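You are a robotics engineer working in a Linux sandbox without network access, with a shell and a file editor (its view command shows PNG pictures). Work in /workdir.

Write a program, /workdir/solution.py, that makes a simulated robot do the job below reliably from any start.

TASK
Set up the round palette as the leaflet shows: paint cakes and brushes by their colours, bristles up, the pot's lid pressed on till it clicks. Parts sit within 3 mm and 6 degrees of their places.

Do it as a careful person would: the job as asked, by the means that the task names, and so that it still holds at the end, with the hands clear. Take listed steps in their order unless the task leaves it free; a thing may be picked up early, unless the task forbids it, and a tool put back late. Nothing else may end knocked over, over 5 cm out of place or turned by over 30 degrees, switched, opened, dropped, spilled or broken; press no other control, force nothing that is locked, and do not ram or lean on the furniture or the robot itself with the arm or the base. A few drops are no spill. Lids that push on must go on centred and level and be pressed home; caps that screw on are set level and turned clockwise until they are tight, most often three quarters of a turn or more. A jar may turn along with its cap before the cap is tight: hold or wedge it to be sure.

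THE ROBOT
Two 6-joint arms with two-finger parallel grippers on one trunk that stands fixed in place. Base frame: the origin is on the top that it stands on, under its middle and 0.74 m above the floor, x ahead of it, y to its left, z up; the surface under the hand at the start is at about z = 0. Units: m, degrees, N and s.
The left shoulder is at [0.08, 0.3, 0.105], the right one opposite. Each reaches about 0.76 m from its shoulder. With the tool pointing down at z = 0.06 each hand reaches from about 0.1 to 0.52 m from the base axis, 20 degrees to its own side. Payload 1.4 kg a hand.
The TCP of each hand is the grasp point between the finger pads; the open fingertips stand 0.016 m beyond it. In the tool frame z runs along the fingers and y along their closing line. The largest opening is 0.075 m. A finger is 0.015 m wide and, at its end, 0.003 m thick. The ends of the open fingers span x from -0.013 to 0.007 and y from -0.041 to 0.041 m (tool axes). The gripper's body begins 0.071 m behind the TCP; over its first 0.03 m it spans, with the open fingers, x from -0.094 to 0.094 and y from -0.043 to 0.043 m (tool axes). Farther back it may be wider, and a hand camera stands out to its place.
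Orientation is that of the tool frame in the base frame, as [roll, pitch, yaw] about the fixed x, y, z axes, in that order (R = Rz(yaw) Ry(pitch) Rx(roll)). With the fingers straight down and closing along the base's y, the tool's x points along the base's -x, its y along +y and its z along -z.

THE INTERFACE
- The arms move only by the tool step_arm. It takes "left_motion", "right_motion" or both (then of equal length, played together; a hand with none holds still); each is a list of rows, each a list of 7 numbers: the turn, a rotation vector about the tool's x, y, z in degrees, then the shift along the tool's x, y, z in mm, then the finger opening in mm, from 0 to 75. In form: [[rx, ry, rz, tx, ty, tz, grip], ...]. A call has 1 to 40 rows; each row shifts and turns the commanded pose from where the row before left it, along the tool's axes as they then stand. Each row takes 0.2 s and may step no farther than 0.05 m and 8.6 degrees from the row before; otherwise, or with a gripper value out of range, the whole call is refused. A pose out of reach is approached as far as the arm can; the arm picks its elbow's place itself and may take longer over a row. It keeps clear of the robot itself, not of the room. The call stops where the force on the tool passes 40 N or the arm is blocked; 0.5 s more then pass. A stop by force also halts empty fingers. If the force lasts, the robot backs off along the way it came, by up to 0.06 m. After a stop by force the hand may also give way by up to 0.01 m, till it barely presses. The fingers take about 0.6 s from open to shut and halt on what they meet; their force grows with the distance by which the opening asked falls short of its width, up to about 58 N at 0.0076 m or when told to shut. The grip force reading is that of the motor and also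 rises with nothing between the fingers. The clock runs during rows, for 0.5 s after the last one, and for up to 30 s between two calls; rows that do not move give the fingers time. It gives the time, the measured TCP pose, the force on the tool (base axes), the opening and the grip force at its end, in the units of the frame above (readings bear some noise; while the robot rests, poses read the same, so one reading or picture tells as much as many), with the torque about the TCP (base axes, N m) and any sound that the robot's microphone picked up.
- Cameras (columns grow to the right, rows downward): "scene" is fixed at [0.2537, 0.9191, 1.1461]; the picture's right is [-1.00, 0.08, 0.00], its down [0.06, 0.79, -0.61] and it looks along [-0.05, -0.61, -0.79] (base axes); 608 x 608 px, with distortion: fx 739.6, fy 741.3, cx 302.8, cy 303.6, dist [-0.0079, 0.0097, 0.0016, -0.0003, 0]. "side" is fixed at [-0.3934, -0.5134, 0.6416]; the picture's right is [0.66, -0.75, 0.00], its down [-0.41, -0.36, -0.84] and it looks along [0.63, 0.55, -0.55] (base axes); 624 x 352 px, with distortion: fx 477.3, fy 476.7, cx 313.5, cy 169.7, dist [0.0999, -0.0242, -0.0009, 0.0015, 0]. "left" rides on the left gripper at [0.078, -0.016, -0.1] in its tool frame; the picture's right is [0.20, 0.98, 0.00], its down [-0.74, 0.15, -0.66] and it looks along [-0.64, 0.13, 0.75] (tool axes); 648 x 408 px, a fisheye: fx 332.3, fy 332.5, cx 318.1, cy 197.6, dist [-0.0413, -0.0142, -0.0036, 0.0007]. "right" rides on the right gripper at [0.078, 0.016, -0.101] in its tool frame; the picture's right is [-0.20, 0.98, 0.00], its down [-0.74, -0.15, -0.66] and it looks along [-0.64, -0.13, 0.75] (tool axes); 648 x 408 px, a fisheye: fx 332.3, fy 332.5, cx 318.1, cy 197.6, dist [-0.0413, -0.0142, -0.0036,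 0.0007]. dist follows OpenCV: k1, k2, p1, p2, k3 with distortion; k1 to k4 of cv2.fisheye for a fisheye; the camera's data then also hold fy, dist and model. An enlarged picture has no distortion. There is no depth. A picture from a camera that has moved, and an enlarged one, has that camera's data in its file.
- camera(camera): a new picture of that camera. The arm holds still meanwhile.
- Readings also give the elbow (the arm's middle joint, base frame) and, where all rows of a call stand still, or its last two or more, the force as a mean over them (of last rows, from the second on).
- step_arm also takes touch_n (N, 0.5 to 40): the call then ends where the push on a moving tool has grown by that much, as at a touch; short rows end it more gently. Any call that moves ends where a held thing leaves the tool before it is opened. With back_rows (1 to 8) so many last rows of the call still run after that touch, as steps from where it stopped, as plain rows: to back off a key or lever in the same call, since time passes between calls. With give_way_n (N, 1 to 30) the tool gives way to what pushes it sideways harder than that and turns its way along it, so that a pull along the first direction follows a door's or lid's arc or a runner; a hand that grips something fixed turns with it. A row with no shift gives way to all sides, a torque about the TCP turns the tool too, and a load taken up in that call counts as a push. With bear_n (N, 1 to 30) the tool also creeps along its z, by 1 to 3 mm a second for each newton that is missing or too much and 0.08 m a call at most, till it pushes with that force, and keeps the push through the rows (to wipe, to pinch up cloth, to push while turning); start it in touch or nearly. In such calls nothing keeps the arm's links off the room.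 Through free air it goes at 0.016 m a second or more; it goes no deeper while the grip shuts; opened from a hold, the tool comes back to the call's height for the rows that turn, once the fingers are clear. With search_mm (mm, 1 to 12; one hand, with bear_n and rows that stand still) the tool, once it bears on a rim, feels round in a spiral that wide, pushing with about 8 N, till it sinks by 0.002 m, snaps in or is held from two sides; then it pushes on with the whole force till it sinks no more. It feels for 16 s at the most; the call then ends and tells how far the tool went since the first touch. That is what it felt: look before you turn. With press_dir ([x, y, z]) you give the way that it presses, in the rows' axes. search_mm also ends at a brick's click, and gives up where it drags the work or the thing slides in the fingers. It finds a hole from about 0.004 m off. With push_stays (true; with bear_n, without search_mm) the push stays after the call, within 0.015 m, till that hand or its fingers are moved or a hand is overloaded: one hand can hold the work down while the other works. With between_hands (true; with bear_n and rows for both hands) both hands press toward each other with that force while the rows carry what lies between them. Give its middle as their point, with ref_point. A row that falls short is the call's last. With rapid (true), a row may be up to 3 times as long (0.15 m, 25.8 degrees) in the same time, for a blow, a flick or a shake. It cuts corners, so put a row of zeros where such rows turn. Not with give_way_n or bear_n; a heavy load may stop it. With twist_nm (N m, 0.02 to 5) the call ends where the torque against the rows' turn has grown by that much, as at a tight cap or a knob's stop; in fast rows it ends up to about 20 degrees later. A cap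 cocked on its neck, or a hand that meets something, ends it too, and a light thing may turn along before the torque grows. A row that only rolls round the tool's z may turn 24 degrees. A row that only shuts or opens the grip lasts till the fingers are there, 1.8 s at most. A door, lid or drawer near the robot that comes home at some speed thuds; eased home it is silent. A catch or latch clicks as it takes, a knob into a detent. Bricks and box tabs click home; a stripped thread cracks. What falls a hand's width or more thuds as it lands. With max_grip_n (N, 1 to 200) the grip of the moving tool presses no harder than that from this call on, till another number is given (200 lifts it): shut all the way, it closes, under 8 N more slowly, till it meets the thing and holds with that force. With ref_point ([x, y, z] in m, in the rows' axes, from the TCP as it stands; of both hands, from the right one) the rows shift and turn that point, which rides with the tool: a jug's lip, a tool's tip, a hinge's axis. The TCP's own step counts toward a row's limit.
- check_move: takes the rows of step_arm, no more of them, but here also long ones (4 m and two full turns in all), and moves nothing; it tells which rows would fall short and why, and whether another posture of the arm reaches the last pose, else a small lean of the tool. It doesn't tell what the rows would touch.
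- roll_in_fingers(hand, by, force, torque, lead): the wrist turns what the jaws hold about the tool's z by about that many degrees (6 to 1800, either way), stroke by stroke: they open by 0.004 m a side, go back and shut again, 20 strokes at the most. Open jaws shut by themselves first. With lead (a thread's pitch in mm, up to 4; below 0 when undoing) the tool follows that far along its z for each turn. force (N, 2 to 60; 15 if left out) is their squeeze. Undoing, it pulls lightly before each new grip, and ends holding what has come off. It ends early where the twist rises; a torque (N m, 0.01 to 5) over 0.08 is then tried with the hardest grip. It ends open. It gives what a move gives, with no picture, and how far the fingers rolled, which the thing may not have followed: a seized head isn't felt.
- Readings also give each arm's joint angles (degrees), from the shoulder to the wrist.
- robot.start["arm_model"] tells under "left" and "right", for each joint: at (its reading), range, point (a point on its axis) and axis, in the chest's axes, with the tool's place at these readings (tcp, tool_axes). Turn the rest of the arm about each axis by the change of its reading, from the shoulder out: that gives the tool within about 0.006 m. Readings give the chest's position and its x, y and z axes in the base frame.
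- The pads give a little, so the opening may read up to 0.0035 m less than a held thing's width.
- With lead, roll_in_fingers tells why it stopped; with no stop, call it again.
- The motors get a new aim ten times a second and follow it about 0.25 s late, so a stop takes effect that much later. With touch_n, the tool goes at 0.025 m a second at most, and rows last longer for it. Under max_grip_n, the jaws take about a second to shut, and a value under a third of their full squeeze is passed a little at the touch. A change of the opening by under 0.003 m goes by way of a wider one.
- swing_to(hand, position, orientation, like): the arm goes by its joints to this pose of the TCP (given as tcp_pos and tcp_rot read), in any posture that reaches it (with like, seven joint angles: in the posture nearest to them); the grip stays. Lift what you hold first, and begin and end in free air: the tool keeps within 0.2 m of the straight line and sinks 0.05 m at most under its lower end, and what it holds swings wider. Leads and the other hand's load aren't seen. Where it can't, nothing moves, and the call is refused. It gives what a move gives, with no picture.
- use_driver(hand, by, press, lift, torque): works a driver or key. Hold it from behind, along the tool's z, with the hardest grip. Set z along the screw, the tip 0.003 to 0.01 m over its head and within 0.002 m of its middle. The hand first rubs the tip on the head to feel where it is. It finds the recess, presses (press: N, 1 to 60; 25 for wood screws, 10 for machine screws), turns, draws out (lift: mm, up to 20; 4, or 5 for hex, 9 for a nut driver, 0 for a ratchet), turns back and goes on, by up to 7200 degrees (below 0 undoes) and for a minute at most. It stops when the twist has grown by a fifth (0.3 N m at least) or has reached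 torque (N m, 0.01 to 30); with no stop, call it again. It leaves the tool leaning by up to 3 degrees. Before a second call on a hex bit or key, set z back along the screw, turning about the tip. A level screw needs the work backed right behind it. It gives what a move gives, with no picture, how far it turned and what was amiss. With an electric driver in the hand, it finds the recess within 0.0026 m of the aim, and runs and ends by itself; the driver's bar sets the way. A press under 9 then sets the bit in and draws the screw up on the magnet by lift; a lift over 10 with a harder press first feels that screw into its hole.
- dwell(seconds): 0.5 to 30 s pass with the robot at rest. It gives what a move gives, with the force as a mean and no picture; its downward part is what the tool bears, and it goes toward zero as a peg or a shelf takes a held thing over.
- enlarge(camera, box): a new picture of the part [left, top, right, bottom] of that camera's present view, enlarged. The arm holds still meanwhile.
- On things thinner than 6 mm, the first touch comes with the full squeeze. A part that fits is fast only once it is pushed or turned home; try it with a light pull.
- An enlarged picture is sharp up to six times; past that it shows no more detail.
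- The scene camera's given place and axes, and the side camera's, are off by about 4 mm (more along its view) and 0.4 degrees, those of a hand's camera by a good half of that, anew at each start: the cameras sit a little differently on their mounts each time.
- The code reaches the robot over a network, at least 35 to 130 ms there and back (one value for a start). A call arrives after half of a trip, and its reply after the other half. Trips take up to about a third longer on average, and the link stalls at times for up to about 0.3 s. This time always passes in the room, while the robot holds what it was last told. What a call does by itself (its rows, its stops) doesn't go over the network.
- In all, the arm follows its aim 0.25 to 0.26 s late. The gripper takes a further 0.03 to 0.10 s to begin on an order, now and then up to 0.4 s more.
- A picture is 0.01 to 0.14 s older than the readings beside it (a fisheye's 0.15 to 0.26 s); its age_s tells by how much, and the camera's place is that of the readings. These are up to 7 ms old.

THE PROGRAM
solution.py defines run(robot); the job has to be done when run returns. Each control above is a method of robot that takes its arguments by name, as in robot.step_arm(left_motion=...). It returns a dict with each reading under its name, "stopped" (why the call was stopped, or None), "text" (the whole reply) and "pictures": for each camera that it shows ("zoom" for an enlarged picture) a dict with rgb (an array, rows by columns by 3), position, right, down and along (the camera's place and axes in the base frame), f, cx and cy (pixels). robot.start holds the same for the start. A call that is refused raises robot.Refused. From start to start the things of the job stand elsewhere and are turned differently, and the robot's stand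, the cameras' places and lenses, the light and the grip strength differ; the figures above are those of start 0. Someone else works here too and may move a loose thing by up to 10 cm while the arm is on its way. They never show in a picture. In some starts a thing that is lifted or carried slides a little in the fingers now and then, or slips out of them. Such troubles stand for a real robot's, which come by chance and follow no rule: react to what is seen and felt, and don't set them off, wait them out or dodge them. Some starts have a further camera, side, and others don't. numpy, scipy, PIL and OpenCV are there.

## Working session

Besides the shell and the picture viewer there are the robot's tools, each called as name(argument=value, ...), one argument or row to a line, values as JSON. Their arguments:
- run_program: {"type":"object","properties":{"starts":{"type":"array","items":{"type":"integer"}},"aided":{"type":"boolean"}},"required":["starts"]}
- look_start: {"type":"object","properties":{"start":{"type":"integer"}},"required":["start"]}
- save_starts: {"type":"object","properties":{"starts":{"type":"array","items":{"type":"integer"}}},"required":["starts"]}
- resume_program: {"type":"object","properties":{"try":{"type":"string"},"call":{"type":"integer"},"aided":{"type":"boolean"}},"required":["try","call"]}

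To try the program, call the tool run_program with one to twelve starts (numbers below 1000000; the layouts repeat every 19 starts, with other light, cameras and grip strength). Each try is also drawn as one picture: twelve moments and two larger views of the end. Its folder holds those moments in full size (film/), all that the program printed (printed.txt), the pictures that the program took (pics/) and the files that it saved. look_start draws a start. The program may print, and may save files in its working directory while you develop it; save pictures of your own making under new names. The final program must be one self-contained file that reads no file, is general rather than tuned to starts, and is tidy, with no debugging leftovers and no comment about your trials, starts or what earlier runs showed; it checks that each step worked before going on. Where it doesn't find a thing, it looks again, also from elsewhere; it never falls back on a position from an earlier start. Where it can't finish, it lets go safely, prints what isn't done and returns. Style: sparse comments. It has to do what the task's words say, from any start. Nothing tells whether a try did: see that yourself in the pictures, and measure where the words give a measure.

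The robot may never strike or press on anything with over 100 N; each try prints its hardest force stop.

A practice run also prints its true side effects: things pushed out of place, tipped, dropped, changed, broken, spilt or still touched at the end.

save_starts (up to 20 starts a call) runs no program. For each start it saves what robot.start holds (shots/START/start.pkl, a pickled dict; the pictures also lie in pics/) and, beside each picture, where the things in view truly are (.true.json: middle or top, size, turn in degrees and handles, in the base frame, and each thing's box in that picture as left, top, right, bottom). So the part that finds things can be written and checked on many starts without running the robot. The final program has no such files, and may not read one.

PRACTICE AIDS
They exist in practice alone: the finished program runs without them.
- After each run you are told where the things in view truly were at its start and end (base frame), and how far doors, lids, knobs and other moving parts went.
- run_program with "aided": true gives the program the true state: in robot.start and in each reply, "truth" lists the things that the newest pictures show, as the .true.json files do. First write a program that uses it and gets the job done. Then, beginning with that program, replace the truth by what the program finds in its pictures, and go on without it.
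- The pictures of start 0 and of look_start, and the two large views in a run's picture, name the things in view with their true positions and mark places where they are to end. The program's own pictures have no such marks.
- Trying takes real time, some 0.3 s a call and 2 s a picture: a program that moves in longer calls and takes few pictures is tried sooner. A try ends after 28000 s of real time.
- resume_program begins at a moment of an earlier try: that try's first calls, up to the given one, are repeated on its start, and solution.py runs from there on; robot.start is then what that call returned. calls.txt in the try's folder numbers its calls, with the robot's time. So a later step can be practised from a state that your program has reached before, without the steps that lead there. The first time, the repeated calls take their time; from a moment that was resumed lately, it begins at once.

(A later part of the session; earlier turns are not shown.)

```bash
cd /workdir && cat src/d_arm.py src/e_room.py
```

```text
# The arms

SIDE = {'left': 1, 'right': -1}
UPPER, FORE, BEND, WRIST = 0.264, 0.2522, 13.77, 0.074
HAND = np.array([0.044, 0.0, 0.1664])
LIMITS = np.array([[-138, -80, 32, -80, -80, -112], [138, 110, 168, 81, 80, 112]])
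MASSES = np.array([1.3, 1.0, 0.45, 0.4, 0.7])

# A finger's outline in two convex pieces: x, thickness and z in the tool frame.
FINGER_TIP = np.array([[0.004, 0.002, 0.0158], [-0.007, 0.002, 0.0158], [0.006, 0.0046, 0.003],
                       [0.006, 0.0064, -0.007], [-0.028, 0.0064, -0.007]])
FINGER_ROOT = np.array([[0.006, 0.0064, -0.007], [-0.028, 0.0064, -0.007], [0.008, 0.023, -0.05],
                        [-0.046, 0.02, -0.034], [-0.094, 0.023, -0.06], [0.008, 0.023, -0.075], [-0.094, 0.023, -0.075]])


def chain(q):
    """The tool's pose, the shoulder, elbow, wrist and wrist centre, and the joints' axes, from the arm's base."""
    q = np.moveaxis(q, -1, 0)
    R0 = about(2, q[0])
    R1 = R0 @ about(1, q[1] + q[2] + q[3])
    R = R1 @ about(0, q[4]) @ about(2, q[5])
    shoulder = 0.02 * R0[..., 0]
    elbow = shoulder + UPPER * (R0 @ about(1, q[1]))[..., 2]
    wrist = elbow + FORE * (R0 @ about(1, q[1] + q[2] - BEND))[..., 2]
    centre = wrist + WRIST * R1[..., 2]
    axes = np.stack([R0[..., 2], R0[..., 1], R0[..., 1], R0[..., 1], R1[..., 0], R[..., 2]], -2)
    return pose(centre + R @ HAND, R), np.stack([shoulder, elbow, wrist, centre], -2), axes


def joints(T):
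    """The joint angles for a tool pose; past the arm's reach, those of the stretched arm."""
    centre = T[..., :3, 3] - T[..., :3, :3] @ HAND
    yaw = bearing(centre)
    M = about(2, -yaw) @ T[..., :3, :3]
    pitch = np.degrees(np.arctan2(M[..., 0, 2], M[..., 2, 2])) % 360
    M = about(1, -pitch) @ M
    r = length(centre[..., :2]) - 0.02 - WRIST * np.sin(np.radians(pitch))
    z = centre[..., 2] - WRIST * np.cos(np.radians(pitch))
    fold = np.arccos(np.clip((r * r + z * z - UPPER ** 2 - FORE ** 2) / (2 * UPPER * FORE), -1, 0.97))
    lift = np.degrees(np.arctan2(r, z) - np.arctan2(FORE * np.sin(fold), UPPER + FORE * np.cos(fold)))
    elbow = np.degrees(fold) + BEND
    return np.stack([yaw, lift, elbow, pitch - lift - elbow, np.degrees(np.arctan2(-M[..., 1, 2], M[..., 2, 2])),
                     np.degrees(np.arctan2(-M[..., 0, 1], M[..., 0, 0]))], -1)


def gravity(q):
    """The torque of the links' weight about each joint."""
    T, points, axes = chain(q)
    shoulder, elbow, wrist, centre = np.moveaxis(points, -2, 0)
    places = np.stack([(shoulder + elbow) / 2, (elbow + wrist) / 2, (wrist + centre) / 2,
                       centre + 0.02 * T[..., :3, 2], apply(T, [-0.036, 0, -0.08])], -2)
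    torques = [0 * q[..., 0]]
    for j, pivot in enumerate([shoulder, elbow, wrist, centre, centre]):
        moment = MASSES[j:] @ (places[..., j:, :] - pivot[..., None, :])
        torques.append((np.cross(moment, -9.81 * Z) * axes[..., j + 1, :]).sum(-1))
    return np.stack(torques, -1)


def leeway(q):
    """The degrees left to the nearest joint limit."""
    return np.minimum(q - LIMITS[0], LIMITS[1] - q).min(-1)


def finger_pieces(opening):
    return [np.concatenate([piece * [1, side, 1], piece * [1, 0, 1]]) + side * opening / 2 * Y
            for side in (-1, 1) for piece in (FINGER_TIP, FINGER_ROOT)]


def finger_model(opening):
    def model(eye):
        edges = Edges()
        for side in (-1, 1):
            def at(x, y, z):
                return x, side * (y + opening / 2), z
            edges.line(at(0.0061, 0.0048, 0.002), at(0.0061, 0.0067, -0.008), side * Y, 'black', 8)
            edges.line(at(0.0063, 0.0099, -0.0185), at(0.0065, 0.0167, -0.035), side * Y, 'black', 10)
            edges.line(at(-0.0102, 0.0004, 0.0114), at(-0.0296, 0.0012, -0.0092), -side * Y, 'black', 16)
            edges.line(at(0.0015, 0.0003, 0.0158), at(-0.005, 0.0003, 0.0158), Z, 'black', 4)
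            edges.line(at(0.0025, 0.0005, 0.0158), at(0.0025, 0.0016, 0.0158), Z, 'black', 2, 2.0)
        return edges
    return model


class Calibration:
    """Where the tool and its camera truly are for given readings.

    The rows of the state are the base's pose, the camera's mount, and for each joint its offset, its sag under
    load, its backlash and its scale error.
    """
    USUAL = np.array([[0] * 6, [0] * 6, [0] * 6, [0, 0.05, 0, 0.2, 0.15, 0], [0.1, 0, 0, 0.12, 0.1, 0], [0] * 6])
    SIGMA = np.array([[0.02, 0.015, 0.008, 0.012, 0.015, 0.015], [0.003, 0.003, 0.003, 0.005, 0.005, 0.005],
                      [1, 1, 1, 4, 2.5, 3], [0.01, 0.04, 0.08, 0.15, 0.15, 0.05],
                      [0.03, 0.02, 0.02, 0.08, 0.08, 0.1], [0.08, 0.15, 0.15, 0.15, 0.15, 0.05]])
    NOISE = np.diag(np.r_[[0.0004] * 3, [0.0015] * 3] ** 2)

    def __init__(self, base, mount):
        self.base, self.mount = base, mount
        self.usual, self.sigma = self.USUAL.copy(), self.SIGMA.copy()
        self.state = self.USUAL.copy()
        self.sightings = []

    @staticmethod
    def loads(q, lash):
        g = gravity(q)
        pressed = np.tanh(g / 0.1)
        pressed[..., 0] = lash
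        return np.stack([1 + 0 * q, g, pressed, (q - [0, 30, 100, 50, 0, 0]) / 50], -2)

    def true_base(self, state=None):
        return self.base @ nudge((self.state if state is None else state)[0], np.zeros(3))

    def true_mount(self, state=None):
        return nudge((self.state if state is None else state)[1], np.zeros(3)) @ self.mount

    def true_joints(self, q, lash=0):
        return q + (self.loads(q, lash) * self.state[2:]).sum(-2)

    def set_mount(self, shift):
        self.usual[1, :3] = self.state[1, :3] = shift
        self.sigma[1, :3] = 0.0004

    def add(self, q, lash, lens, camera, centre, spread):
        """Takes in a camera pose measured with a covariance about centre; lens is its pose on the mount."""
        whiten = np.linalg.inv(np.linalg.cholesky(spread + self.NOISE))
        self.sightings = self.sightings[:12] + self.sightings[12:][-50:] \
            + [(q, self.loads(q, lash), lens @ inv(camera), centre, whiten)]
        q, loads, back, centre, whiten = (np.array(column) for column in zip(*self.sightings))

        def misfit(x):
            state = self.usual + x.reshape(6, 6) * self.sigma
            D = self.true_base(state) @ chain(q + (loads * state[2:]).sum(-2))[0] @ self.true_mount(state) @ back
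            d = np.concatenate([(D[:, :3, :3] @ centre[..., None])[..., 0] + D[:, :3, 3] - centre,
                                rotvec(D[:, :3, :3])], 1)
            e = (whiten @ d[..., None])[..., 0]
            return np.r_[(e / (1 + (e / 3) ** 2) ** 0.25).ravel(), x]
        x = least_squares(misfit, ((self.state - self.usual) / self.sigma).ravel(), method='lm', max_nfev=400).x
        self.state = self.usual + x.reshape(6, 6) * self.sigma


class Arm:
    """One arm. Joint angles are as read; poses are true ones."""
    LASH = 0.2

    def __init__(self, robot, hand):
        self.robot, self.hand = robot, hand
        self.base = pose([0.06, 0.3 * SIDE[hand], 0.105])
        self.gear = None
        self.read(robot.start)
        self.opening = min(self.width, 0.075)
        self.lens = View(robot.start['pictures'][hand])
        self.cal = Calibration(self.base, inv(self.reading) @ self.lens.T)
        self.held = self.grasp = None
        self.berth = 0.002
        self.balked = False

    def read(self, reply, way=()):
        R = Rotation.from_euler('xyz', reply[self.hand + '_tcp_rot'], degrees=True).as_matrix()
        self.reading = pose(reply[self.hand + '_tcp_pos'], R)
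        self.q = joints(inv(self.base) @ self.reading)
        self.width = reply[self.hand + '_gripper_width']
        self.force = np.array(reply[self.hand + '_wrist_force'])
        yaws = np.array([q[0] for q in way] or [self.q[0]])
        gone = np.cumsum(np.abs(np.diff(yaws, prepend=yaws[0])) + 1e-9)
        for yaw in yaws + (self.q[0] - yaws[-1]) * gone / gone[-1]:
            self.gear = yaw if self.gear is None else np.clip(self.gear, yaw - self.LASH, yaw + self.LASH)
        self.lash = (self.gear - self.q[0]) / self.LASH

    @property
    def tool(self):
        return self.forward(self.q, self.lash)

    def forward(self, q, lash=0):
        return self.cal.true_base() @ chain(self.cal.true_joints(q, lash))[0]

    def solve(self, T, lash=0):
        q = wanted = joints(inv(self.cal.true_base()) @ T)
        for _ in range(2):
            q = q + wanted - self.cal.true_joints(q, lash)
        return q

    def gripper_balls(self, opening):
        """Balls (x, y, z, radius) that cover the gripper with a margin; the fingers come first."""
        balls = []
        for piece, links in ((FINGER_TIP, ((0, 1, 3), (0, 2, 3), (2, 3, 2), (1, 4, 5))),
                             (FINGER_ROOT, ((0, 2, 4), (1, 3, 3), (3, 4, 4), (0, 3, 3), (2, 4, 6)))):
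            for a, b, n in links:
                for x, thick, z in np.linspace(piece[a], piece[b], n):
                    margin = 0.06 * (0.0158 - z)
                    balls += [(x, side * (opening / 2 + y), z, margin) for side in (-1, 1) for y in (0, thick)]
        fingers = len(balls)
        balls += [(x, y, -0.086, 0.022) for x, y in grid(np.linspace(-0.08, -0.006, 4), np.linspace(-0.033, 0.033, 3))]
        balls += [(-0.044, 0, z, 0.038) for z in (-0.115, -0.14, -0.166)]
        camera = self.cal.mount[:3, 3] - 0.012 * self.cal.mount[:3, 2]
        balls += [(*camera, 0.024)] + [(*(camera * t + np.array([-0.044, 0, -0.125]) * (1 - t)), 0.012) for t in (0.4, 0.6, 0.8)]
        return np.array(balls), fingers

    def link_balls(self, q):
        """Balls that cover the links: the upper arm's four, the forearm's five, and the wrist's."""
        _, points, axes = chain(self.cal.true_joints(q))
        shoulder, elbow, wrist, centre = np.moveaxis(points, -2, 0)
        balls = [(shoulder + t * (elbow - shoulder), 0.04) for t in (0.25, 0.45, 0.65, 0.85)] + [(elbow, 0.058)]
        balls += [(elbow + t * (wrist - elbow), 0.046) for t in (0.25, 0.5, 0.75, 1.0)]
        balls += [(centre - t * axes[..., 4, :], 0.042) for t in (0.0, 0.06)] + [(wrist - 0.04 * axes[..., 4, :], 0.036)]
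        return apply(self.cal.true_base(), np.stack([b[0] for b in balls], -2)), np.array([b[1] for b in balls])

    def rows(self, way, pace):
        """Rows that follow a way in joint space, starting and ending gently."""
        way = np.concatenate([np.linspace(a, b, int(np.abs(b - a).max()) + 1, endpoint=False)
                              for a, b in zip(way, way[1:])] + [way[-1:]])
        T = chain(way)[0]
        shift, turn = apart(T[:-1], T[1:])
        cost = np.max([shift / 0.042, turn / 7.5, np.abs(np.diff(way, axis=0)).max(1) / 7.5], 0) / pace + 1e-9
        total = np.r_[0, np.cumsum(cost)]
        n = int(np.ceil(total[-1] + 2 * min(1.0, total[-1])))
        speed = np.minimum(np.minimum(np.arange(n) + 1, n - np.arange(n)) / 3, 1)
        marks = np.r_[0, np.cumsum(speed)] / speed.sum() * total[-1]
        T = chain(np.stack([np.interp(marks, total, column) for column in way.T], 1))[0]
        D = inv(T[:-1]) @ T[1:]
        return np.c_[np.degrees(rotvec(D[:, :3, :3])), D[:, :3, 3] * 1000, np.full(n, self.opening * 1000)].tolist()

    def still(self, n):
        return [[0, 0, 0, 0, 0, 0, float(self.opening * 1000)]] * n

    def step(self, rows, way=(), **options):
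        reply = self.robot.step_arm(**{self.hand + '_motion': rows}, **options)
        self.read(reply, () if reply['stopped'] else way)
        self.balked = "the robot's body" in reply['text']
        return reply

    def follow(self, way, pace=1.0):
        way = np.concatenate([[self.q], way])
        rows = self.rows(way, pace) + self.still(2)
        for i in range(0, len(rows), 40):
            reply = self.step(rows[i:i + 40], way if i + 40 >= len(rows) else ())
            if reply['stopped']:
                raise Setback(reply['stopped'])

    def line(self, A, B):
        n = 1 + int(apart(A, B)[0] / 0.01)
        return self.solve(np.array([between(A, B, t) for t in np.arange(1, n + 1) / n]))

    def move(self, T, pace=0.4, within=None):
        """Goes straight to a pose; with within (m), corrects till it is that near."""
        for attempt in range(4):
            way = self.line(self.tool, T)
            swing = way[-1, 0] - self.gear
            way[-1] = self.solve(T, self.lash if abs(swing) < 0.05 else -np.sign(swing))
            if leeway(way).min() < -3:
                raise Setback('out of reach')
            self.follow(way, pace)
            shift, turn = apart(self.tool, T)
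            if within is None or (shift < within and turn < 0.6):
                break

    def grip(self, opening, force=None):
        self.opening = min(opening, 0.075)
        return self.step(self.still(2), **({'max_grip_n': force} if force else {}))

    def holds(self):
        return self.held is not None and self.width > min(2 * self.held.radius, self.held.height) - 0.005


# What the arms must keep clear of

def box_gap(P, T, low, high):
    d = np.abs((P - T[:3, 3]) @ T[:3, :3] - (low + high) / 2) - (high - low) / 2
    return length(np.maximum(d, 0)) + np.minimum(d.max(-1), 0)


def drum_gap(P, T, radius, height):
    A = (P - T[:3, 3]) @ T[:3, :3]
    a, b = np.hypot(A[..., 0], A[..., 1]) - radius, np.abs(A[..., 2] - height / 2) - height / 2
    return np.hypot(np.maximum(a, 0), np.maximum(b, 0)) + np.minimum(np.maximum(a, b), 0)


def ball_gap(P, radii, Q, sizes):
    return (length(P[..., :, None, :] - Q[..., None, :, :]) - radii[:, None] - sizes).min((-1, -2))


class Room:
    """The poses of the board, the palette and the parts, and the furniture round them."""
    TUCKED = np.array([0, -15, 105, 70, 0, 0])

    def __init__(self, arms, parts):
        self.arms, self.parts = arms, parts
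        self.board = self.palette = None
        self.rng = np.random.default_rng(2)

    def loose(self):
        held = [arm.held for arm in self.arms]
        return [part for part in self.parts if part.T is not None and part not in held]

    def move_palette(self, T):
        T = pose([*T[:2, 3], FLOOR], about(2, bearing(T[:3, 0])))
        self.palette = T
        for part in self.parts:
            if part.placed:
                part.T = T @ part.seat

    def tubes(self, but=None):
        """What may hide an edge."""
        return [(self.palette @ tube[0],) + tube[1:] for tube in PALETTE_TUBES] \
            + [(part.T, 0.0, part.radius, part.height) for part in self.parts if part.T is not None and part is not but]

    def level(self, P):
        """The height of the table, board or palette under each point."""
        on_board = (np.abs(apply(inv(self.board), P))[..., :2] < BOARD[:2]).all(-1)
        return np.where(length((P - self.palette[:3, 3])[..., :2]) < 0.13, FLOOR, np.where(on_board, BOARD[2], 0.0))

    def ground_gap(self, P):
        return np.min([P[..., 2], box_gap(P, self.board, -BOARD, BOARD * [1, 1, 0]),
                       drum_gap(P, shifted(self.palette, -0.012 * Z), 0.130, 0.012),
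                       drum_gap(P, self.palette, 0.117, 0.006)], 0)

    def leaflet(self):
        return self.board @ pose([0.186, 0, -BOARD[2]], about(1, 24)), np.array([0, -0.225, 0]), np.array([0.3, 0.225, 0.34])

    def thing_gap(self, P, but=None):
        """The distance to the parts and the furniture, but for the ground and the arms."""
        B = apply(inv(self.board), P)
        gaps = [0.37 - B[..., 0], B[..., 1] + 0.59, box_gap(P, *self.leaflet())]
        gaps += [box_gap(P, *rail) for part in self.parts if part.rack is not None for rail in part.rails()]
        drums = [(pose(), 0.062, 0.1), (pose([0, 0, 0.05], about(1, -10)), 0.04, 0.9),
                 (self.palette @ pose(POT_SEAT), 0.030, 0.010)]
        drums += [(self.palette @ pose(c), 0.0108, SOCKET_HEIGHT) for c in SOCKETS.values()]
        drums += [(part.T, part.radius + 0.001, part.height) for part in self.loose() if part is not but]
        low, high = P.reshape(-1, 3).min(0), P.reshape(-1, 3).max(0)
        for T, radius, height in drums:
            c = apply(T, height / 2 * Z)
            if length(c - np.clip(c, low, high)) < np.hypot(radius, height / 2) + 0.1:
                gaps.append(drum_gap(P, T, radius, height))
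        return np.min(gaps, 0)

    def stand_gap(self, P):
        gaps = []
        for arm in self.arms:
            foot = pose(arm.base[:3, 3] * [1, 1, 0])
            gaps += [drum_gap(P, foot, 0.046, 0.13), box_gap(P, foot, np.array([-0.04, -0.103, 0]), np.array([0.04, 0.103, 0.012]))]
        return np.min(gaps, 0)

    def own_gap(self, P, balls):
        """The room between a hand's balls at P and the stands; the robot keeps its cameras farther off."""
        return (self.stand_gap(P) - balls[:, 3] - 0.008 * (balls[:, 0] > 0.06)).min(-1)

    def hand_balls(self, arm, opening=None, loaded=True):
        balls, fingers = arm.gripper_balls(arm.opening if opening is None else opening)
        if loaded and arm.held:
            load = arm.held.balls()
            balls = np.concatenate([balls, np.c_[apply(arm.grasp, load[:, :3]), load[:, 3]]])
        return balls, fingers

    def clearance(self, arm, q, opening=None, loaded=True, but=None):
        """For each set of joint angles, the room left to the ground and to all else."""
        balls, fingers = self.hand_balls(arm, opening, loaded)
        P, radii = apply(arm.forward(q), balls[:, :3]), balls[:, 3]
        links, sizes = arm.link_balls(q)
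        gaps = [(self.thing_gap(P, but) - radii).min(-1), self.own_gap(P, balls) - arm.berth,
                (np.minimum(self.thing_gap(links, but), self.ground_gap(links)) - sizes).min(-1),
                (self.stand_gap(links[:, 5:]) - sizes[5:]).min(-1),
                ball_gap(P[:, fingers:], radii[fingers:], links[:, :7], sizes[:7] - 0.006)]
        for other in self.arms:
            if other is not arm:
                Q, others = self.robot_balls(other)
                gaps.append(ball_gap(np.concatenate([P[:, fingers:], links], 1), np.r_[radii[fingers:], sizes], Q, others) - 0.02)
        return (self.ground_gap(P) - radii).min(-1), np.min(gaps, 0)

    def robot_balls(self, arm):
        balls, fingers = arm.gripper_balls(arm.opening)
        tips = np.array([[-0.01, y, -0.015, 0.034] for y in (-0.025, 0.025)] + [[-0.04, y, -0.05, 0.04] for y in (-0.03, 0.03)])
        balls = np.concatenate([balls[fingers:], tips])
        links, sizes = arm.link_balls(arm.q)
        return np.concatenate([links, apply(arm.tool, balls[:, :3])]), np.r_[sizes, balls[:, 3]]

    def lowest(self, arm, q):
        balls = self.hand_balls(arm)[0]
        return (apply(arm.forward(q), balls[:, :3])[..., 2] - balls[:, 3]).min(-1)

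    def raised(self, arm, q, lift):
        """Joint angles that lift the tool, or tip it outward where the wrist bends no farther."""
        up = arm.solve(shifted(arm.forward(q), np.multiply.outer(lift, Z)))
        up[..., 3:] = np.clip(up[..., 3:], np.minimum(LIMITS[0], q)[..., 3:], np.maximum(LIMITS[1], q)[..., 3:])
        return np.where(np.asarray(lift)[..., None] > 0, up, q)

    def route(self, arm, goal, headroom=0.075, tries=150):
        """A way in joint space: straight up, across above the parts, and straight down."""
        def rise(q, height):
            lift = max(height - self.lowest(arm, q), 0)
            return self.raised(arm, q, np.linspace(0, lift, 2 + int(lift / 0.01)))

        def stops(a, b, k):
            if k < 10:
                return [a] + [np.r_[q[0], self.TUCKED[1:5], q[5]] for q in (a, b) if k % 2] + [b]
            vias = a + np.sort(self.rng.uniform(size=(1 + k % 2, 1)), 0) * (b - a)
            vias = vias + self.rng.normal(0, [12, 15, 20, 15, 25, 40], vias.shape)
            return [a, *np.clip(vias, *LIMITS), b]
        ends = np.minimum(*self.clearance(arm, np.array([arm.q, goal])))
        for k in range(tries):
            height = headroom + (0, 0.04, 0.08, 0.13, 0.19)[k // 2 % 5]
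            up, down = rise(arm.q, height), rise(goal, height)[::-1]
            if k >= 10:
                up, down = up[:self.rng.integers(2, len(up) + 1)], down[-self.rng.integers(2, len(down) + 1):]
            corners = stops(up[-1], down[0], k)
            across = np.concatenate([np.linspace(a, b, 2 + int(np.abs(b - a).max() / 2.5)) for a, b in zip(corners, corners[1:])])
            if k < 10:
                across = self.raised(arm, across, np.maximum(height - self.lowest(arm, across), 0))
            way = np.concatenate([up, across, down])
            tips = arm.forward(way)[:, :3, 3]
            needed = np.minimum(0.012, np.minimum(ends[0] + 0.1 * length((tips - tips[0])[:, :2]),
                                                  ends[1] + 0.1 * length((tips - tips[-1])[:, :2])) - 0.003)
            if leeway(way).min() > min(-5, leeway(arm.q) - 1) and all(
                    (np.minimum(*self.clearance(arm, way[::n])) > needed[::n]).all() for n in (5, 1)):
                return way
        return None
```

```bash
cd /workdir && cat src/f_plan.py src/f_sight.py
```

```text
# Choosing how to move a part

class Plan:
    """An arm, its opening, its poses at the pick and at the release, and whether the part is then in its seat."""

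    def __init__(self, cost=np.inf, arm=None, opening=None, pick=None, put=None, final=False):
        self.cost, self.arm, self.opening, self.pick, self.put, self.final = cost, arm, opening, pick, put, final


def upward(T):
    """The way up that keeps a thing midway between the fingers."""
    y = T[..., :3, 1]
    return unit(Z - y * y[..., 2:])


def cheapest(plans):
    return min(plans, key=lambda plan: plan.cost, default=Plan())


class Planner:
    """Weighs ways to take and set down a part. Costs are in degrees of tilt, or their like."""
    HOVER = 0.03
    PLAY = 0.008
    SINK = 0.0035
    DETOUR = 30
    YAWS = pose(R=about(2, np.arange(0, 360, 10)))

    def __init__(self, room):
        self.room = room
        self.spurned = []

    @staticmethod
    def grasps(part, tilts, hold=None):
        """Tool poses in a part's frame, with the fingers above the height hold, or else on its middle."""
        R = about(1, tilts) @ DOWN
        pad = np.array([-0.0015, 0, 0.008 if hold is None else 0.0113])
        lowest = ((FINGER_TIP[:2] * [1, 0, 1] - pad) @ R[:, 2, :].T).min(0)
        return pose(np.outer(0 * tilts + part.middle[2] if hold is None else hold - lowest, Z) - R @ pad, R)

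    def strain(self, arm, T, opening, part, rise):
        """The cost of each tool pose by its room to move and to rise; infinite where it has none.

        Fingers that would sink a little into the ground are allowed: they will stay that much higher.
        """
        cost = np.full(len(T), np.inf)
        left = np.flatnonzero(T[:, 2, 2] < -0.25)
        gap, low, free = np.full((3, len(T)), np.inf)
        for height in (0, rise / 2, rise):
            if len(left):
                q = arm.solve(shifted(T[left], height * upward(T[left])))
                free[left] = np.minimum(free[left], leeway(q) + (3 if height else 0))
                q, left = q[free[left] > 2], left[free[left] > 2]
            if len(left):
                ground, other = self.room.clearance(arm, q, opening, False, part)
                gap[left], low[left] = np.minimum(gap[left], other), np.minimum(low[left], ground)
                left = left[(ground > -self.SINK) & (other > 0.001)]
        cost[left] = 40 * np.exp(-gap[left] / 0.005) + 20 * np.exp(-free[left] / 6) + 8000 * (0.0003 - low[left]).clip(0)
        for who, old in self.spurned:
            if who is arm:
                shift, turn = apart(old, T)
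                cost += 25 * (shift < 0.02) * np.exp(-(turn / 35) ** 2)
        return cost

    def best(self, arm, part, T, grasps, opening, rise=HOVER, bias=0.0):
        """For each grasp on the part at pose T, the cost and the tool's pose at the best turn about its axis."""
        poses = T @ self.YAWS @ grasps[:, None]
        cost = np.degrees(np.arcsin(np.abs(poses[..., 2, 1]).clip(0, 1)))
        cost[cost > 45] = np.inf
        cost[cost < np.inf] += self.strain(arm, poses[cost < np.inf], opening, part, rise)
        cost += 0.4 * angle(poses[..., :3, 2], -Z) + bias
        i, k = np.arange(len(grasps)), cost.argmin(1)
        return cost[i, k], poses[i, k]

    def takings(self, arm, part, grasps):
        """The cost, tool pose and opening for each grasp; the fingers open less where it is tight."""
        costs, picks = self.best(arm, part, part.T, grasps, 2 * part.radius + 0.014)
        openings = np.full(len(grasps), 2 * part.radius + 0.014)
        for play, extra in ((0.009, 12), (0.005, 35)):
            if costs.min() > extra:
                cost, pick = self.best(arm, part, part.T, grasps, 2 * part.radius + play)
                k = cost + extra < costs
                costs[k], picks[k], openings[k] = cost[k] + extra, pick[k], 2 * part.radius + play
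        return costs, picks, openings

    def seating(self, arm, part, grasps):
        return self.best(arm, part, self.room.palette @ part.seat, grasps, 2 * part.radius + self.PLAY, part.depth + 0.02)

    def direct(self, arm, part):
        """The best plan that takes the part straight to its seat, and the least that setting it in would cost."""
        tilts = np.arange(-72, -47.0, 4) if part.slim else np.arange(-30, 31.0, 6)
        grasps = self.grasps(part, tilts, part.hold)
        costs, puts = self.seating(arm, part, grasps)
        costs += 0.2 * np.abs(tilts + 64) - 26 if part.slim else 0.7 * np.abs(tilts)
        keep = costs < np.inf
        if not keep.any():
            return Plan(), np.inf
        taking, picks, openings = self.takings(arm, part, grasps[keep])
        k = (taking + costs[keep]).argmin()
        return Plan(taking[k] + costs[keep][k], arm, openings[k], picks[k], puts[keep][k], True), costs.min()

    def spots(self, part, arms):
        """The best few free and level places within easy reach of the arms, with their costs."""
        room = self.room
        P = apply(room.board, grid(np.arange(-0.22, 0.15, 0.01), np.arange(-0.5, 0.5, 0.01), [0]))
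        P[:, 2] = room.level(P)
        reach = 0.1 if part.slim else part.radius
        level = (room.level(P[:, None] + (reach + 0.015) * ring(12)) == P[:, 2:]).all(1) & (P[:, 2] < FLOOR)
        gap = np.minimum(room.thing_gap(P + 0.008 * Z, part), length((P - room.palette[:3, 3])[:, :2]) - 0.12) - reach
        cost = 40 * np.exp(-gap.clip(0) / 0.015) + 60 * np.exp(-room.thing_gap(P + 0.14 * Z).clip(0) / 0.05)
        cost += 20 * length(P - part.centre) + sum(30 * (length(P - T[:3, 3]) < 0.04) for _, T in self.spurned)
        for arm in arms:
            cost += 0.1 * ((np.abs(length((P - arm.base[:3, 3])[:, :2]) - 0.32) - 0.08).clip(0) * 100) ** 2
        cost[~level | (gap < (-0.03 if part.slim else 0.01))] = np.inf
        found = []
        while len(found) < 4 and cost.min() < np.inf:
            found.append((cost.min(), P[cost.argmin()]))
            cost[length(P - found[-1][1]) < 0.05] = np.inf
        return found

    def aside(self, arm, second, part, spot, grasps):
        """For each grasp, the cost and the tool's pose to set the part down on a spot for the second arm.

        A brush is laid with its bristles away from that arm; all else is set as upright as can be.
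        """
        tilts = np.degrees(np.arctan2(-grasps[:, 0, 2], -grasps[:, 2, 2]))
        leans = np.array([-42, -30, -18, 0, 18, 30.0])
        rest = tilts[:, None] - np.where(leans == 0, tilts.clip(-18, 18)[:, None], leans)
        if part.slim:
            rest = 90 * np.sign(tilts)[:, None]
        R = about(1, -rest.ravel())
        drops = np.array([part.drop(axis) for axis in R[:, :, 2]]) + 0.001
        lying = pose(np.outer(drops, Z) - R @ part.middle, R)
        bias = 1.5 * np.abs(rest).reshape(-1, 1)
        if part.slim:
            turned = pose(spot) @ self.YAWS @ lying[:, None]
            free = self.room.thing_gap(apply(turned, part.balls()[:, :3]), part).min(-1) > 0.015
            bias = np.where(free, 0.2 * angle(turned[..., :3, 2], spot - second.base[:3, 3]), np.inf)
        held = lying @ np.repeat(grasps, rest.shape[1], 0)
        cost, poses = self.best(arm, part, pose(spot), held, 2 * part.radius + self.PLAY, bias=bias)
        cost = cost.reshape(rest.shape)
        i, k = np.arange(len(tilts)), cost.argmin(1)
        return cost[i, k], poses.reshape(rest.shape + (4, 4))[i, k]

    def shelving(self, arm, part):
        """The tool's pose to set down a part as it is held, or None."""
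        grasp = inv(arm.grasp)
        grasp = pose(R=about(2, 90 - bearing(grasp[:3, 1]))) @ grasp
        plans = []
        for extra, spot in self.spots(part, [arm]):
            cost, puts = self.aside(arm, arm, part, spot, grasp[None])
            plans.append(Plan(extra + cost[0], put=puts[0]))
        return cheapest(plans).put if cheapest(plans).cost < np.inf else None

    def onward(self, arm, part, T, least):
        """What it would cost an arm to seat the part once it has been let go at pose T."""
        if not part.slim:
            if angle(T[:3, 2], Z) > 50:
                return least + 3 * self.DETOUR
            centre = apply(T, part.middle)
            T = pose([*centre[:2], self.room.level(centre)])
        present, part.T = part.T, T
        cost = self.direct(arm, part)[0].cost
        part.T = present
        return cost

    def detour(self, arm, second, part, hold, least, most):
        """The best plan, if it costs less than most, that leaves the part on a free spot for the second arm."""
        tilts = np.arange(-180, 180, 6.0)
        tilts = tilts[np.abs(np.abs(tilts) - angle(part.T[:3, 2], Z)) < 45]
        grasps = self.grasps(part, tilts, hold)
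        taking, picks, openings = self.takings(arm, part, grasps)
        keep = np.argsort(taking + (0 if part.slim else 0.7) * np.abs(tilts))[:6]
        keep = keep[taking[keep] + least < most]
        plan = Plan(most)
        for extra, spot in self.spots(part, {arm, second}) if len(keep) else ():
            if extra + taking[keep].min() + least < plan.cost:
                putting, puts = self.aside(arm, second, part, spot, grasps[keep])
                i = (taking[keep] + putting).argmin()
                k, cost = keep[i], extra + taking[keep[i]] + putting[i]
                if cost + least < plan.cost:
                    cost += self.onward(second, part, puts[i] @ inv(grasps[k]), least)
                    plan = cheapest([plan, Plan(cost, arm, openings[k], picks[k], puts[i])])
        return plan if plan.arm else Plan()

    def plan(self, part):
        arms = self.room.arms
        plans, seating = zip(*(self.direct(arm, part) for arm in arms))
        best, least = cheapest(plans), min(seating)
        if part.slim:
            holds = [(0, part.hold), (10, 0.08), (10, 0.02)]
        else:
            holds = [(0, None)] if angle(part.T[:3, 2], Z) > 60 else [(0, part.hold), (30, part.height - 0.0045)]
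        for extra, hold in holds:
            for arm in sorted(arms, key=lambda arm: length(arm.base[:3, 3] - part.centre)):
                if extra + self.DETOUR + least < best.cost:
                    plan = self.detour(arm, arms[np.argmin(seating)], part, hold, least, best.cost - extra - self.DETOUR)
                    plan.cost += extra + self.DETOUR
                    best = cheapest([best, plan])
        return best


# Looking

def ground_tints(P):
    return np.array([TINTS[name] for name in ('table', 'board', 'plate')])[np.digitize(P[:, 2], [0.006, 0.018])]


class Sight:
    """Takes pictures, works out where they were taken from, and keeps the room's model up to date."""

    def __init__(self, robot, room):
        self.robot, self.room = robot, room
        self.fixes = {name: np.eye(4) for name in ('scene', 'side') if name in robot.start['pictures']}
        self.known = []
        self.rng = np.random.default_rng(1)

    def picture(self, camera, box=None):
        if box is None:
            return self.robot.camera(camera=camera)['pictures'][camera]
        return self.robot.enlarge(camera=camera, box=[int(round(b)) for b in box])['pictures']['zoom']

    @staticmethod
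    def frame(lens, P, pad=1.15):
        """The square part of a camera's picture that holds the points."""
        uv = lens.project(P)
        half = np.clip(np.ptp(uv, axis=0).max() * pad, lens.size.max() / 6, lens.size.min() - 2) / 2
        middle = np.clip((uv.min(0) + uv.max(0)) / 2, half, lens.size - 1 - half)
        return [*(middle - half), *(middle + half)]

    def mask_robot(self, view, own=None):
        for arm in self.room.arms:
            P, radii = self.room.robot_balls(arm)
            if arm is own:
                P, radii = P[:5], radii[:5]
                body = grid([-0.094, 0.014], [-0.065, 0.065], [-0.056, -0.09])
                for piece in finger_pieces(arm.width) + [body]:
                    dense = np.concatenate([np.linspace(a, b, 5) for a, b in itertools.combinations(piece, 2)])
                    view.blank(view.free, apply(arm.tool, dense), 2 + view.f[0] * (0.003 if arm.cal.sightings else 0.03))
            for c, radius in zip(P, radii):
                view.blank(view.free, c + radius * ring(10) @ align(Z, c - view.eye).T)
            view.blank(view.free, drum(pose(arm.base[:3, 3] * [1, 1, 0]), 0.042, 0.14))

    def balance(self, view):
        """Takes out the camera's colour cast and exposure by the board, the table and the palette."""
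        room = self.room
        P = apply(room.board, grid(np.arange(-0.28, 0.18, 0.012), np.arange(-0.56, 0.57, 0.012), [0]))
        P[:, 2] = room.level(P)
        P = P[view.shows(P)]
        ref = ground_tints(P)
        seen = view.sample(view.project(P))
        off = tone(seen) - tone(ref)
        good = (length(off[:, :2]) < 0.06) & (np.abs(off[:, 2]) < 0.7)
        if good.sum() > 8:
            ratio = np.log((ref[good] + 1) / (seen[good] + 1))
            light = ratio.mean(1, keepdims=True)
            view.smooth *= np.exp(np.median(ratio - light, 0) + np.median(light)).astype(np.float32)

    def overview(self, camera, P=None):
        """A picture from a fixed camera, enlarged round the points if there are any."""
        lens = View(self.robot.start['pictures'][camera])
        lens.T = self.fixes[camera] @ lens.T
        view = View(self.picture(camera, None if P is None else self.frame(lens, P)))
        view.T = self.fixes[camera] @ view.T
        self.mask_robot(view)
        self.balance(view)
        return view

    def snap(self, arm, P=None):
        """A picture from a hand's camera, enlarged round the points if there are any."""
        arm.lens.T = arm.tool @ arm.cal.true_mount()
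        view = View(self.picture(arm.hand, None if P is None else self.frame(arm.lens, P)))
        view.lens = inv(arm.reading @ arm.cal.mount) @ view.T
        view.T = arm.lens.T @ view.lens
        self.mask_robot(view, arm)
        self.balance(view)
        return view

    def find_board(self, views):
        """Finds the board and the palette's middle, roughly, by their colours."""
        step = 0.005
        xs, ys = np.arange(-0.1, 0.8, step), np.arange(-0.95, 0.95, step)
        P = grid(xs, ys, [0.016])
        wood, green, pale = maps = np.zeros((3, len(xs), len(ys)), np.float32)
        for view in views:
            tones = tone(view.sample(view.project(P)))
            off = np.array([length((tones - tone(TINTS[name]))[:, :2]) for name in ('board', 'table', 'plate')])
            lit = tones[:, 2] > np.array([4.0, 3.9, 4.6])[:, None]
            maps += ((off == off.min(0)) & (off < 0.06) & lit & view.shows(P)).reshape(maps.shape)

        def best(pairs, score=0.0):
            for image, mask in pairs:
                score = score + cv2.filter2D(image, -1, mask.astype(np.float32), borderType=cv2.BORDER_CONSTANT)
            i, j = np.unravel_index(score.argmax(), score.shape)
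            return score[i, j], xs[i], ys[j]
        K = grid(np.arange(-80, 81) * step, np.arange(-105, 106) * step, [0]).reshape(161, 211, 3)
        found = []
        for yaw in np.arange(-30, 30.1, 1.5):
            edge = (np.abs(K @ about(2, yaw)) - BOARD)[..., :2].max(-1)
            found.append(best([(wood - green, (edge < 0) * 1.0 - ((edge > 0) & (edge < 0.04)))]) + (yaw,))
        _, x, y, yaw = max(found)
        self.room.board = pose([x, y, BOARD[2]], about(2, yaw))
        edge = (np.abs(apply(inv(self.room.board), P)) - BOARD)[:, :2].max(1).reshape(wood.shape)
        pale, r = pale * (edge < 0), length(K)
        _, x, y = best([(pale - wood - green, r < 0.127), (wood - pale, (r > 0.135) & (r < 0.16))], -1e6 * (edge > -0.08))
        self.room.palette = pose([x, y, FLOOR], about(2, yaw))

    @staticmethod
    def seek_palette(view, T, span, swing):
        """The pose, within a span (m) and a swing (degrees) of T, that best matches the palette's coloured dots."""
        step = 0.003
        n, m = int(span / step), int(0.125 / step) + 1
        P = apply(T, grid(*[np.arange(-n - m, n + m + 1) * step] * 2, [0]))
        tones, shown = tone(view.sample(view.project(P))), view.shows(P)
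        yaws = np.arange(-swing, swing + 0.1, 1.5)
        score = np.zeros((len(yaws), 2 * n + 1, 2 * n + 1))
        for name, c in WELLS.items():
            if name not in ('white', 'grey'):
                like = np.exp(-unlike(tones, name) ** 2 / 8) * shown
                like = cv2.GaussianBlur(like.reshape(2 * (n + m) + 1, -1).astype(np.float32), (0, 0), 1.0)
                for k, yaw in enumerate(yaws):
                    for dot in (c, c * 0.1224 / 0.098):
                        i, j, _ = np.rint(about(2, yaw) @ dot / step).astype(int) + m
                        score[k] += like[i:i + 2 * n + 1, j:j + 2 * n + 1]
        k, i, j = np.unravel_index(score.argmax(), score.shape)
        return T @ pose([(i - n) * step, (j - n) * step, 0], about(2, yaws[k]))

    def fit_palette(self, view, T, sigma, reaches, prior=None):
        tubes = self.room.tubes()[len(PALETTE_TUBES):]
        return track([view], palette_model, T, sigma, reaches, tubes, prior=prior)

    def register(self, camera):
        """Corrects a fixed camera's pose by the palette; the first camera that sees it well sets its place."""
        room = self.room
        view = self.overview(camera, drum(room.palette, 0.16, 0))
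        T = self.seek_palette(view, room.palette, 0.04, 180)
        fit = self.fit_palette(view, T, [0.01, 0.01, 1e-5, 1e-3, 1e-3, 3], (10, 6, 3, 2))
        if fit.count < 120 or fit.share < 0.55:
            return False
        if all(np.array_equal(fix, np.eye(4)) for fix in self.fixes.values()):
            room.palette = fit.T
        seen = self.fit_palette(view, fit.T, [0.005, 0.005, 0.005, 0.4, 0.4, 0.4], (3, 2)).T
        self.fixes[camera] = room.palette @ inv(seen)
        return True

    def calibrate(self, arm, view, rough=False):
        """Corrects an arm's calibration, and the view, by the palette in it."""
        room = self.room
        if rough:
            T = self.seek_palette(view, room.palette, 0.06, 9)
            fit = self.fit_palette(view, T, [0.02] * 3 + [5] * 3, (12, 8, 5, 3, 2, 2), room.palette)
        else:
            fit = self.fit_palette(view, room.palette, [0.003] * 3 + [1] * 3, (5, 3, 2, 2))
        if fit.count > 70 and fit.share > 0.7:
            arm.cal.add(arm.q, arm.lash, view.lens, room.palette @ inv(fit.T) @ view.T, room.palette[:3, 3], fit.spread)
            view.T = arm.tool @ arm.cal.true_mount() @ view.lens
            return True
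        return False

    def find_fingers(self, arm):
        """Measures where the fingertips are from the camera."""
        tips = grid([-0.02, 0.01], [-0.05, 0.05], [-0.02, 0.02])
        view = self.snap(arm, apply(arm.tool, tips))
        view.free[2:-2, 2:-2] = 1
        view.T = arm.cal.true_mount() @ view.lens
        fit = track([view], finger_model(arm.width), np.eye(4), [0.004] * 3 + [0.2] * 3, (24, 14, 8, 4, 3, 2))
        if fit.share < 0.7:
            return False
        arm.cal.set_mount(arm.cal.state[1, :3] - fit.T[:3, 3])
        return True

    def follow_palette(self, view):
        """The palette's pose as a hand's view shows it. If it has been moved, the room's model follows."""
        room = self.room
        fit = self.fit_palette(view, room.palette, [0.002] * 3 + [0.4] * 3, (7, 4, 3, 2))
        dbg('  palette %.2f %d' % (fit.share, fit.count), motion(room.palette, fit.T, room.palette[:3, 3]) * ([1e3] * 3 + [57.3] * 3))
        if fit.share < 0.55 and fit.total > 20:
            if not self.check_palette(view):
                raise Setback('the palette is not in sight')
            fit = self.fit_palette(view, room.palette, [0.002] * 3 + [0.4] * 3, (7, 4, 3, 2))
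        return fit.T

    def check_palette(self, last_resort=None):
        """Brings the palette's pose up to date by the fixed cameras, or else by a view at hand."""
        room = self.room
        fixed = (self.overview(camera, drum(room.palette, 0.15, 0)) for camera in self.known)
        for view in itertools.chain(fixed, [last_resort] if last_resort else []):
            fit = self.fit_palette(view, room.palette, [0.003, 0.003, 1e-5, 1e-3, 1e-3, 1.5], (8, 5, 3, 2))
            if fit.share < 0.55:
                T = self.seek_palette(view, room.palette, 0.11, 45)
                fit = self.fit_palette(view, T, [0.01, 0.01, 1e-5, 1e-3, 1e-3, 4], (14, 9, 6, 4, 2))
            dbg('  check palette %.2f %d' % (fit.share, fit.count), (motion(room.palette, fit.T, room.palette[:3, 3]) * ([1e3] * 3 + [57.3] * 3))[[0, 1, 5]])
            if fit.share > 0.55 and fit.count > 70:
                room.move_palette(fit.T)
                return True
        return False

    def outlooks(self, arm, target, near, far, headroom=0.09, margin=0.012, count=700, aside=0.0):
        """Joint angles from which a hand's camera has a clear view of a point, and the ways it looks."""
        turns = self.rng.uniform([-180, -50, -25], [180, 30, 25], (count, 3))
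        R = about(2, turns[:, 0]) @ about(1, turns[:, 1]) @ about(0, turns[:, 2]) @ DOWN
        mount = arm.cal.true_mount()
        inside = unit(self.rng.uniform([-aside, -0.28, 1], [aside, -0.28, 1], (count, 3)))
        ray = (R @ mount[:3, :3] @ inside[..., None])[..., 0]
        eye = target - ray * self.rng.uniform(near, far, (count, 1))
        q = arm.solve(pose(eye - R @ mount[:3, 3], R))
        keep = (leeway(q) > 2) & (ray[:, 2] < -0.55)
        keep[keep] = self.room.lowest(arm, q[keep]) > headroom
        if keep.any():
            sight = target - ray[keep, None] * np.arange(0.05, near, 0.015)[:, None]
            keep[keep] = (np.minimum(*self.room.clearance(arm, q[keep])) > margin) \
                & (np.minimum(self.room.thing_gap(sight), self.room.stand_gap(sight)).min(1) > 0.01)
        return q[keep], ray[keep]
```

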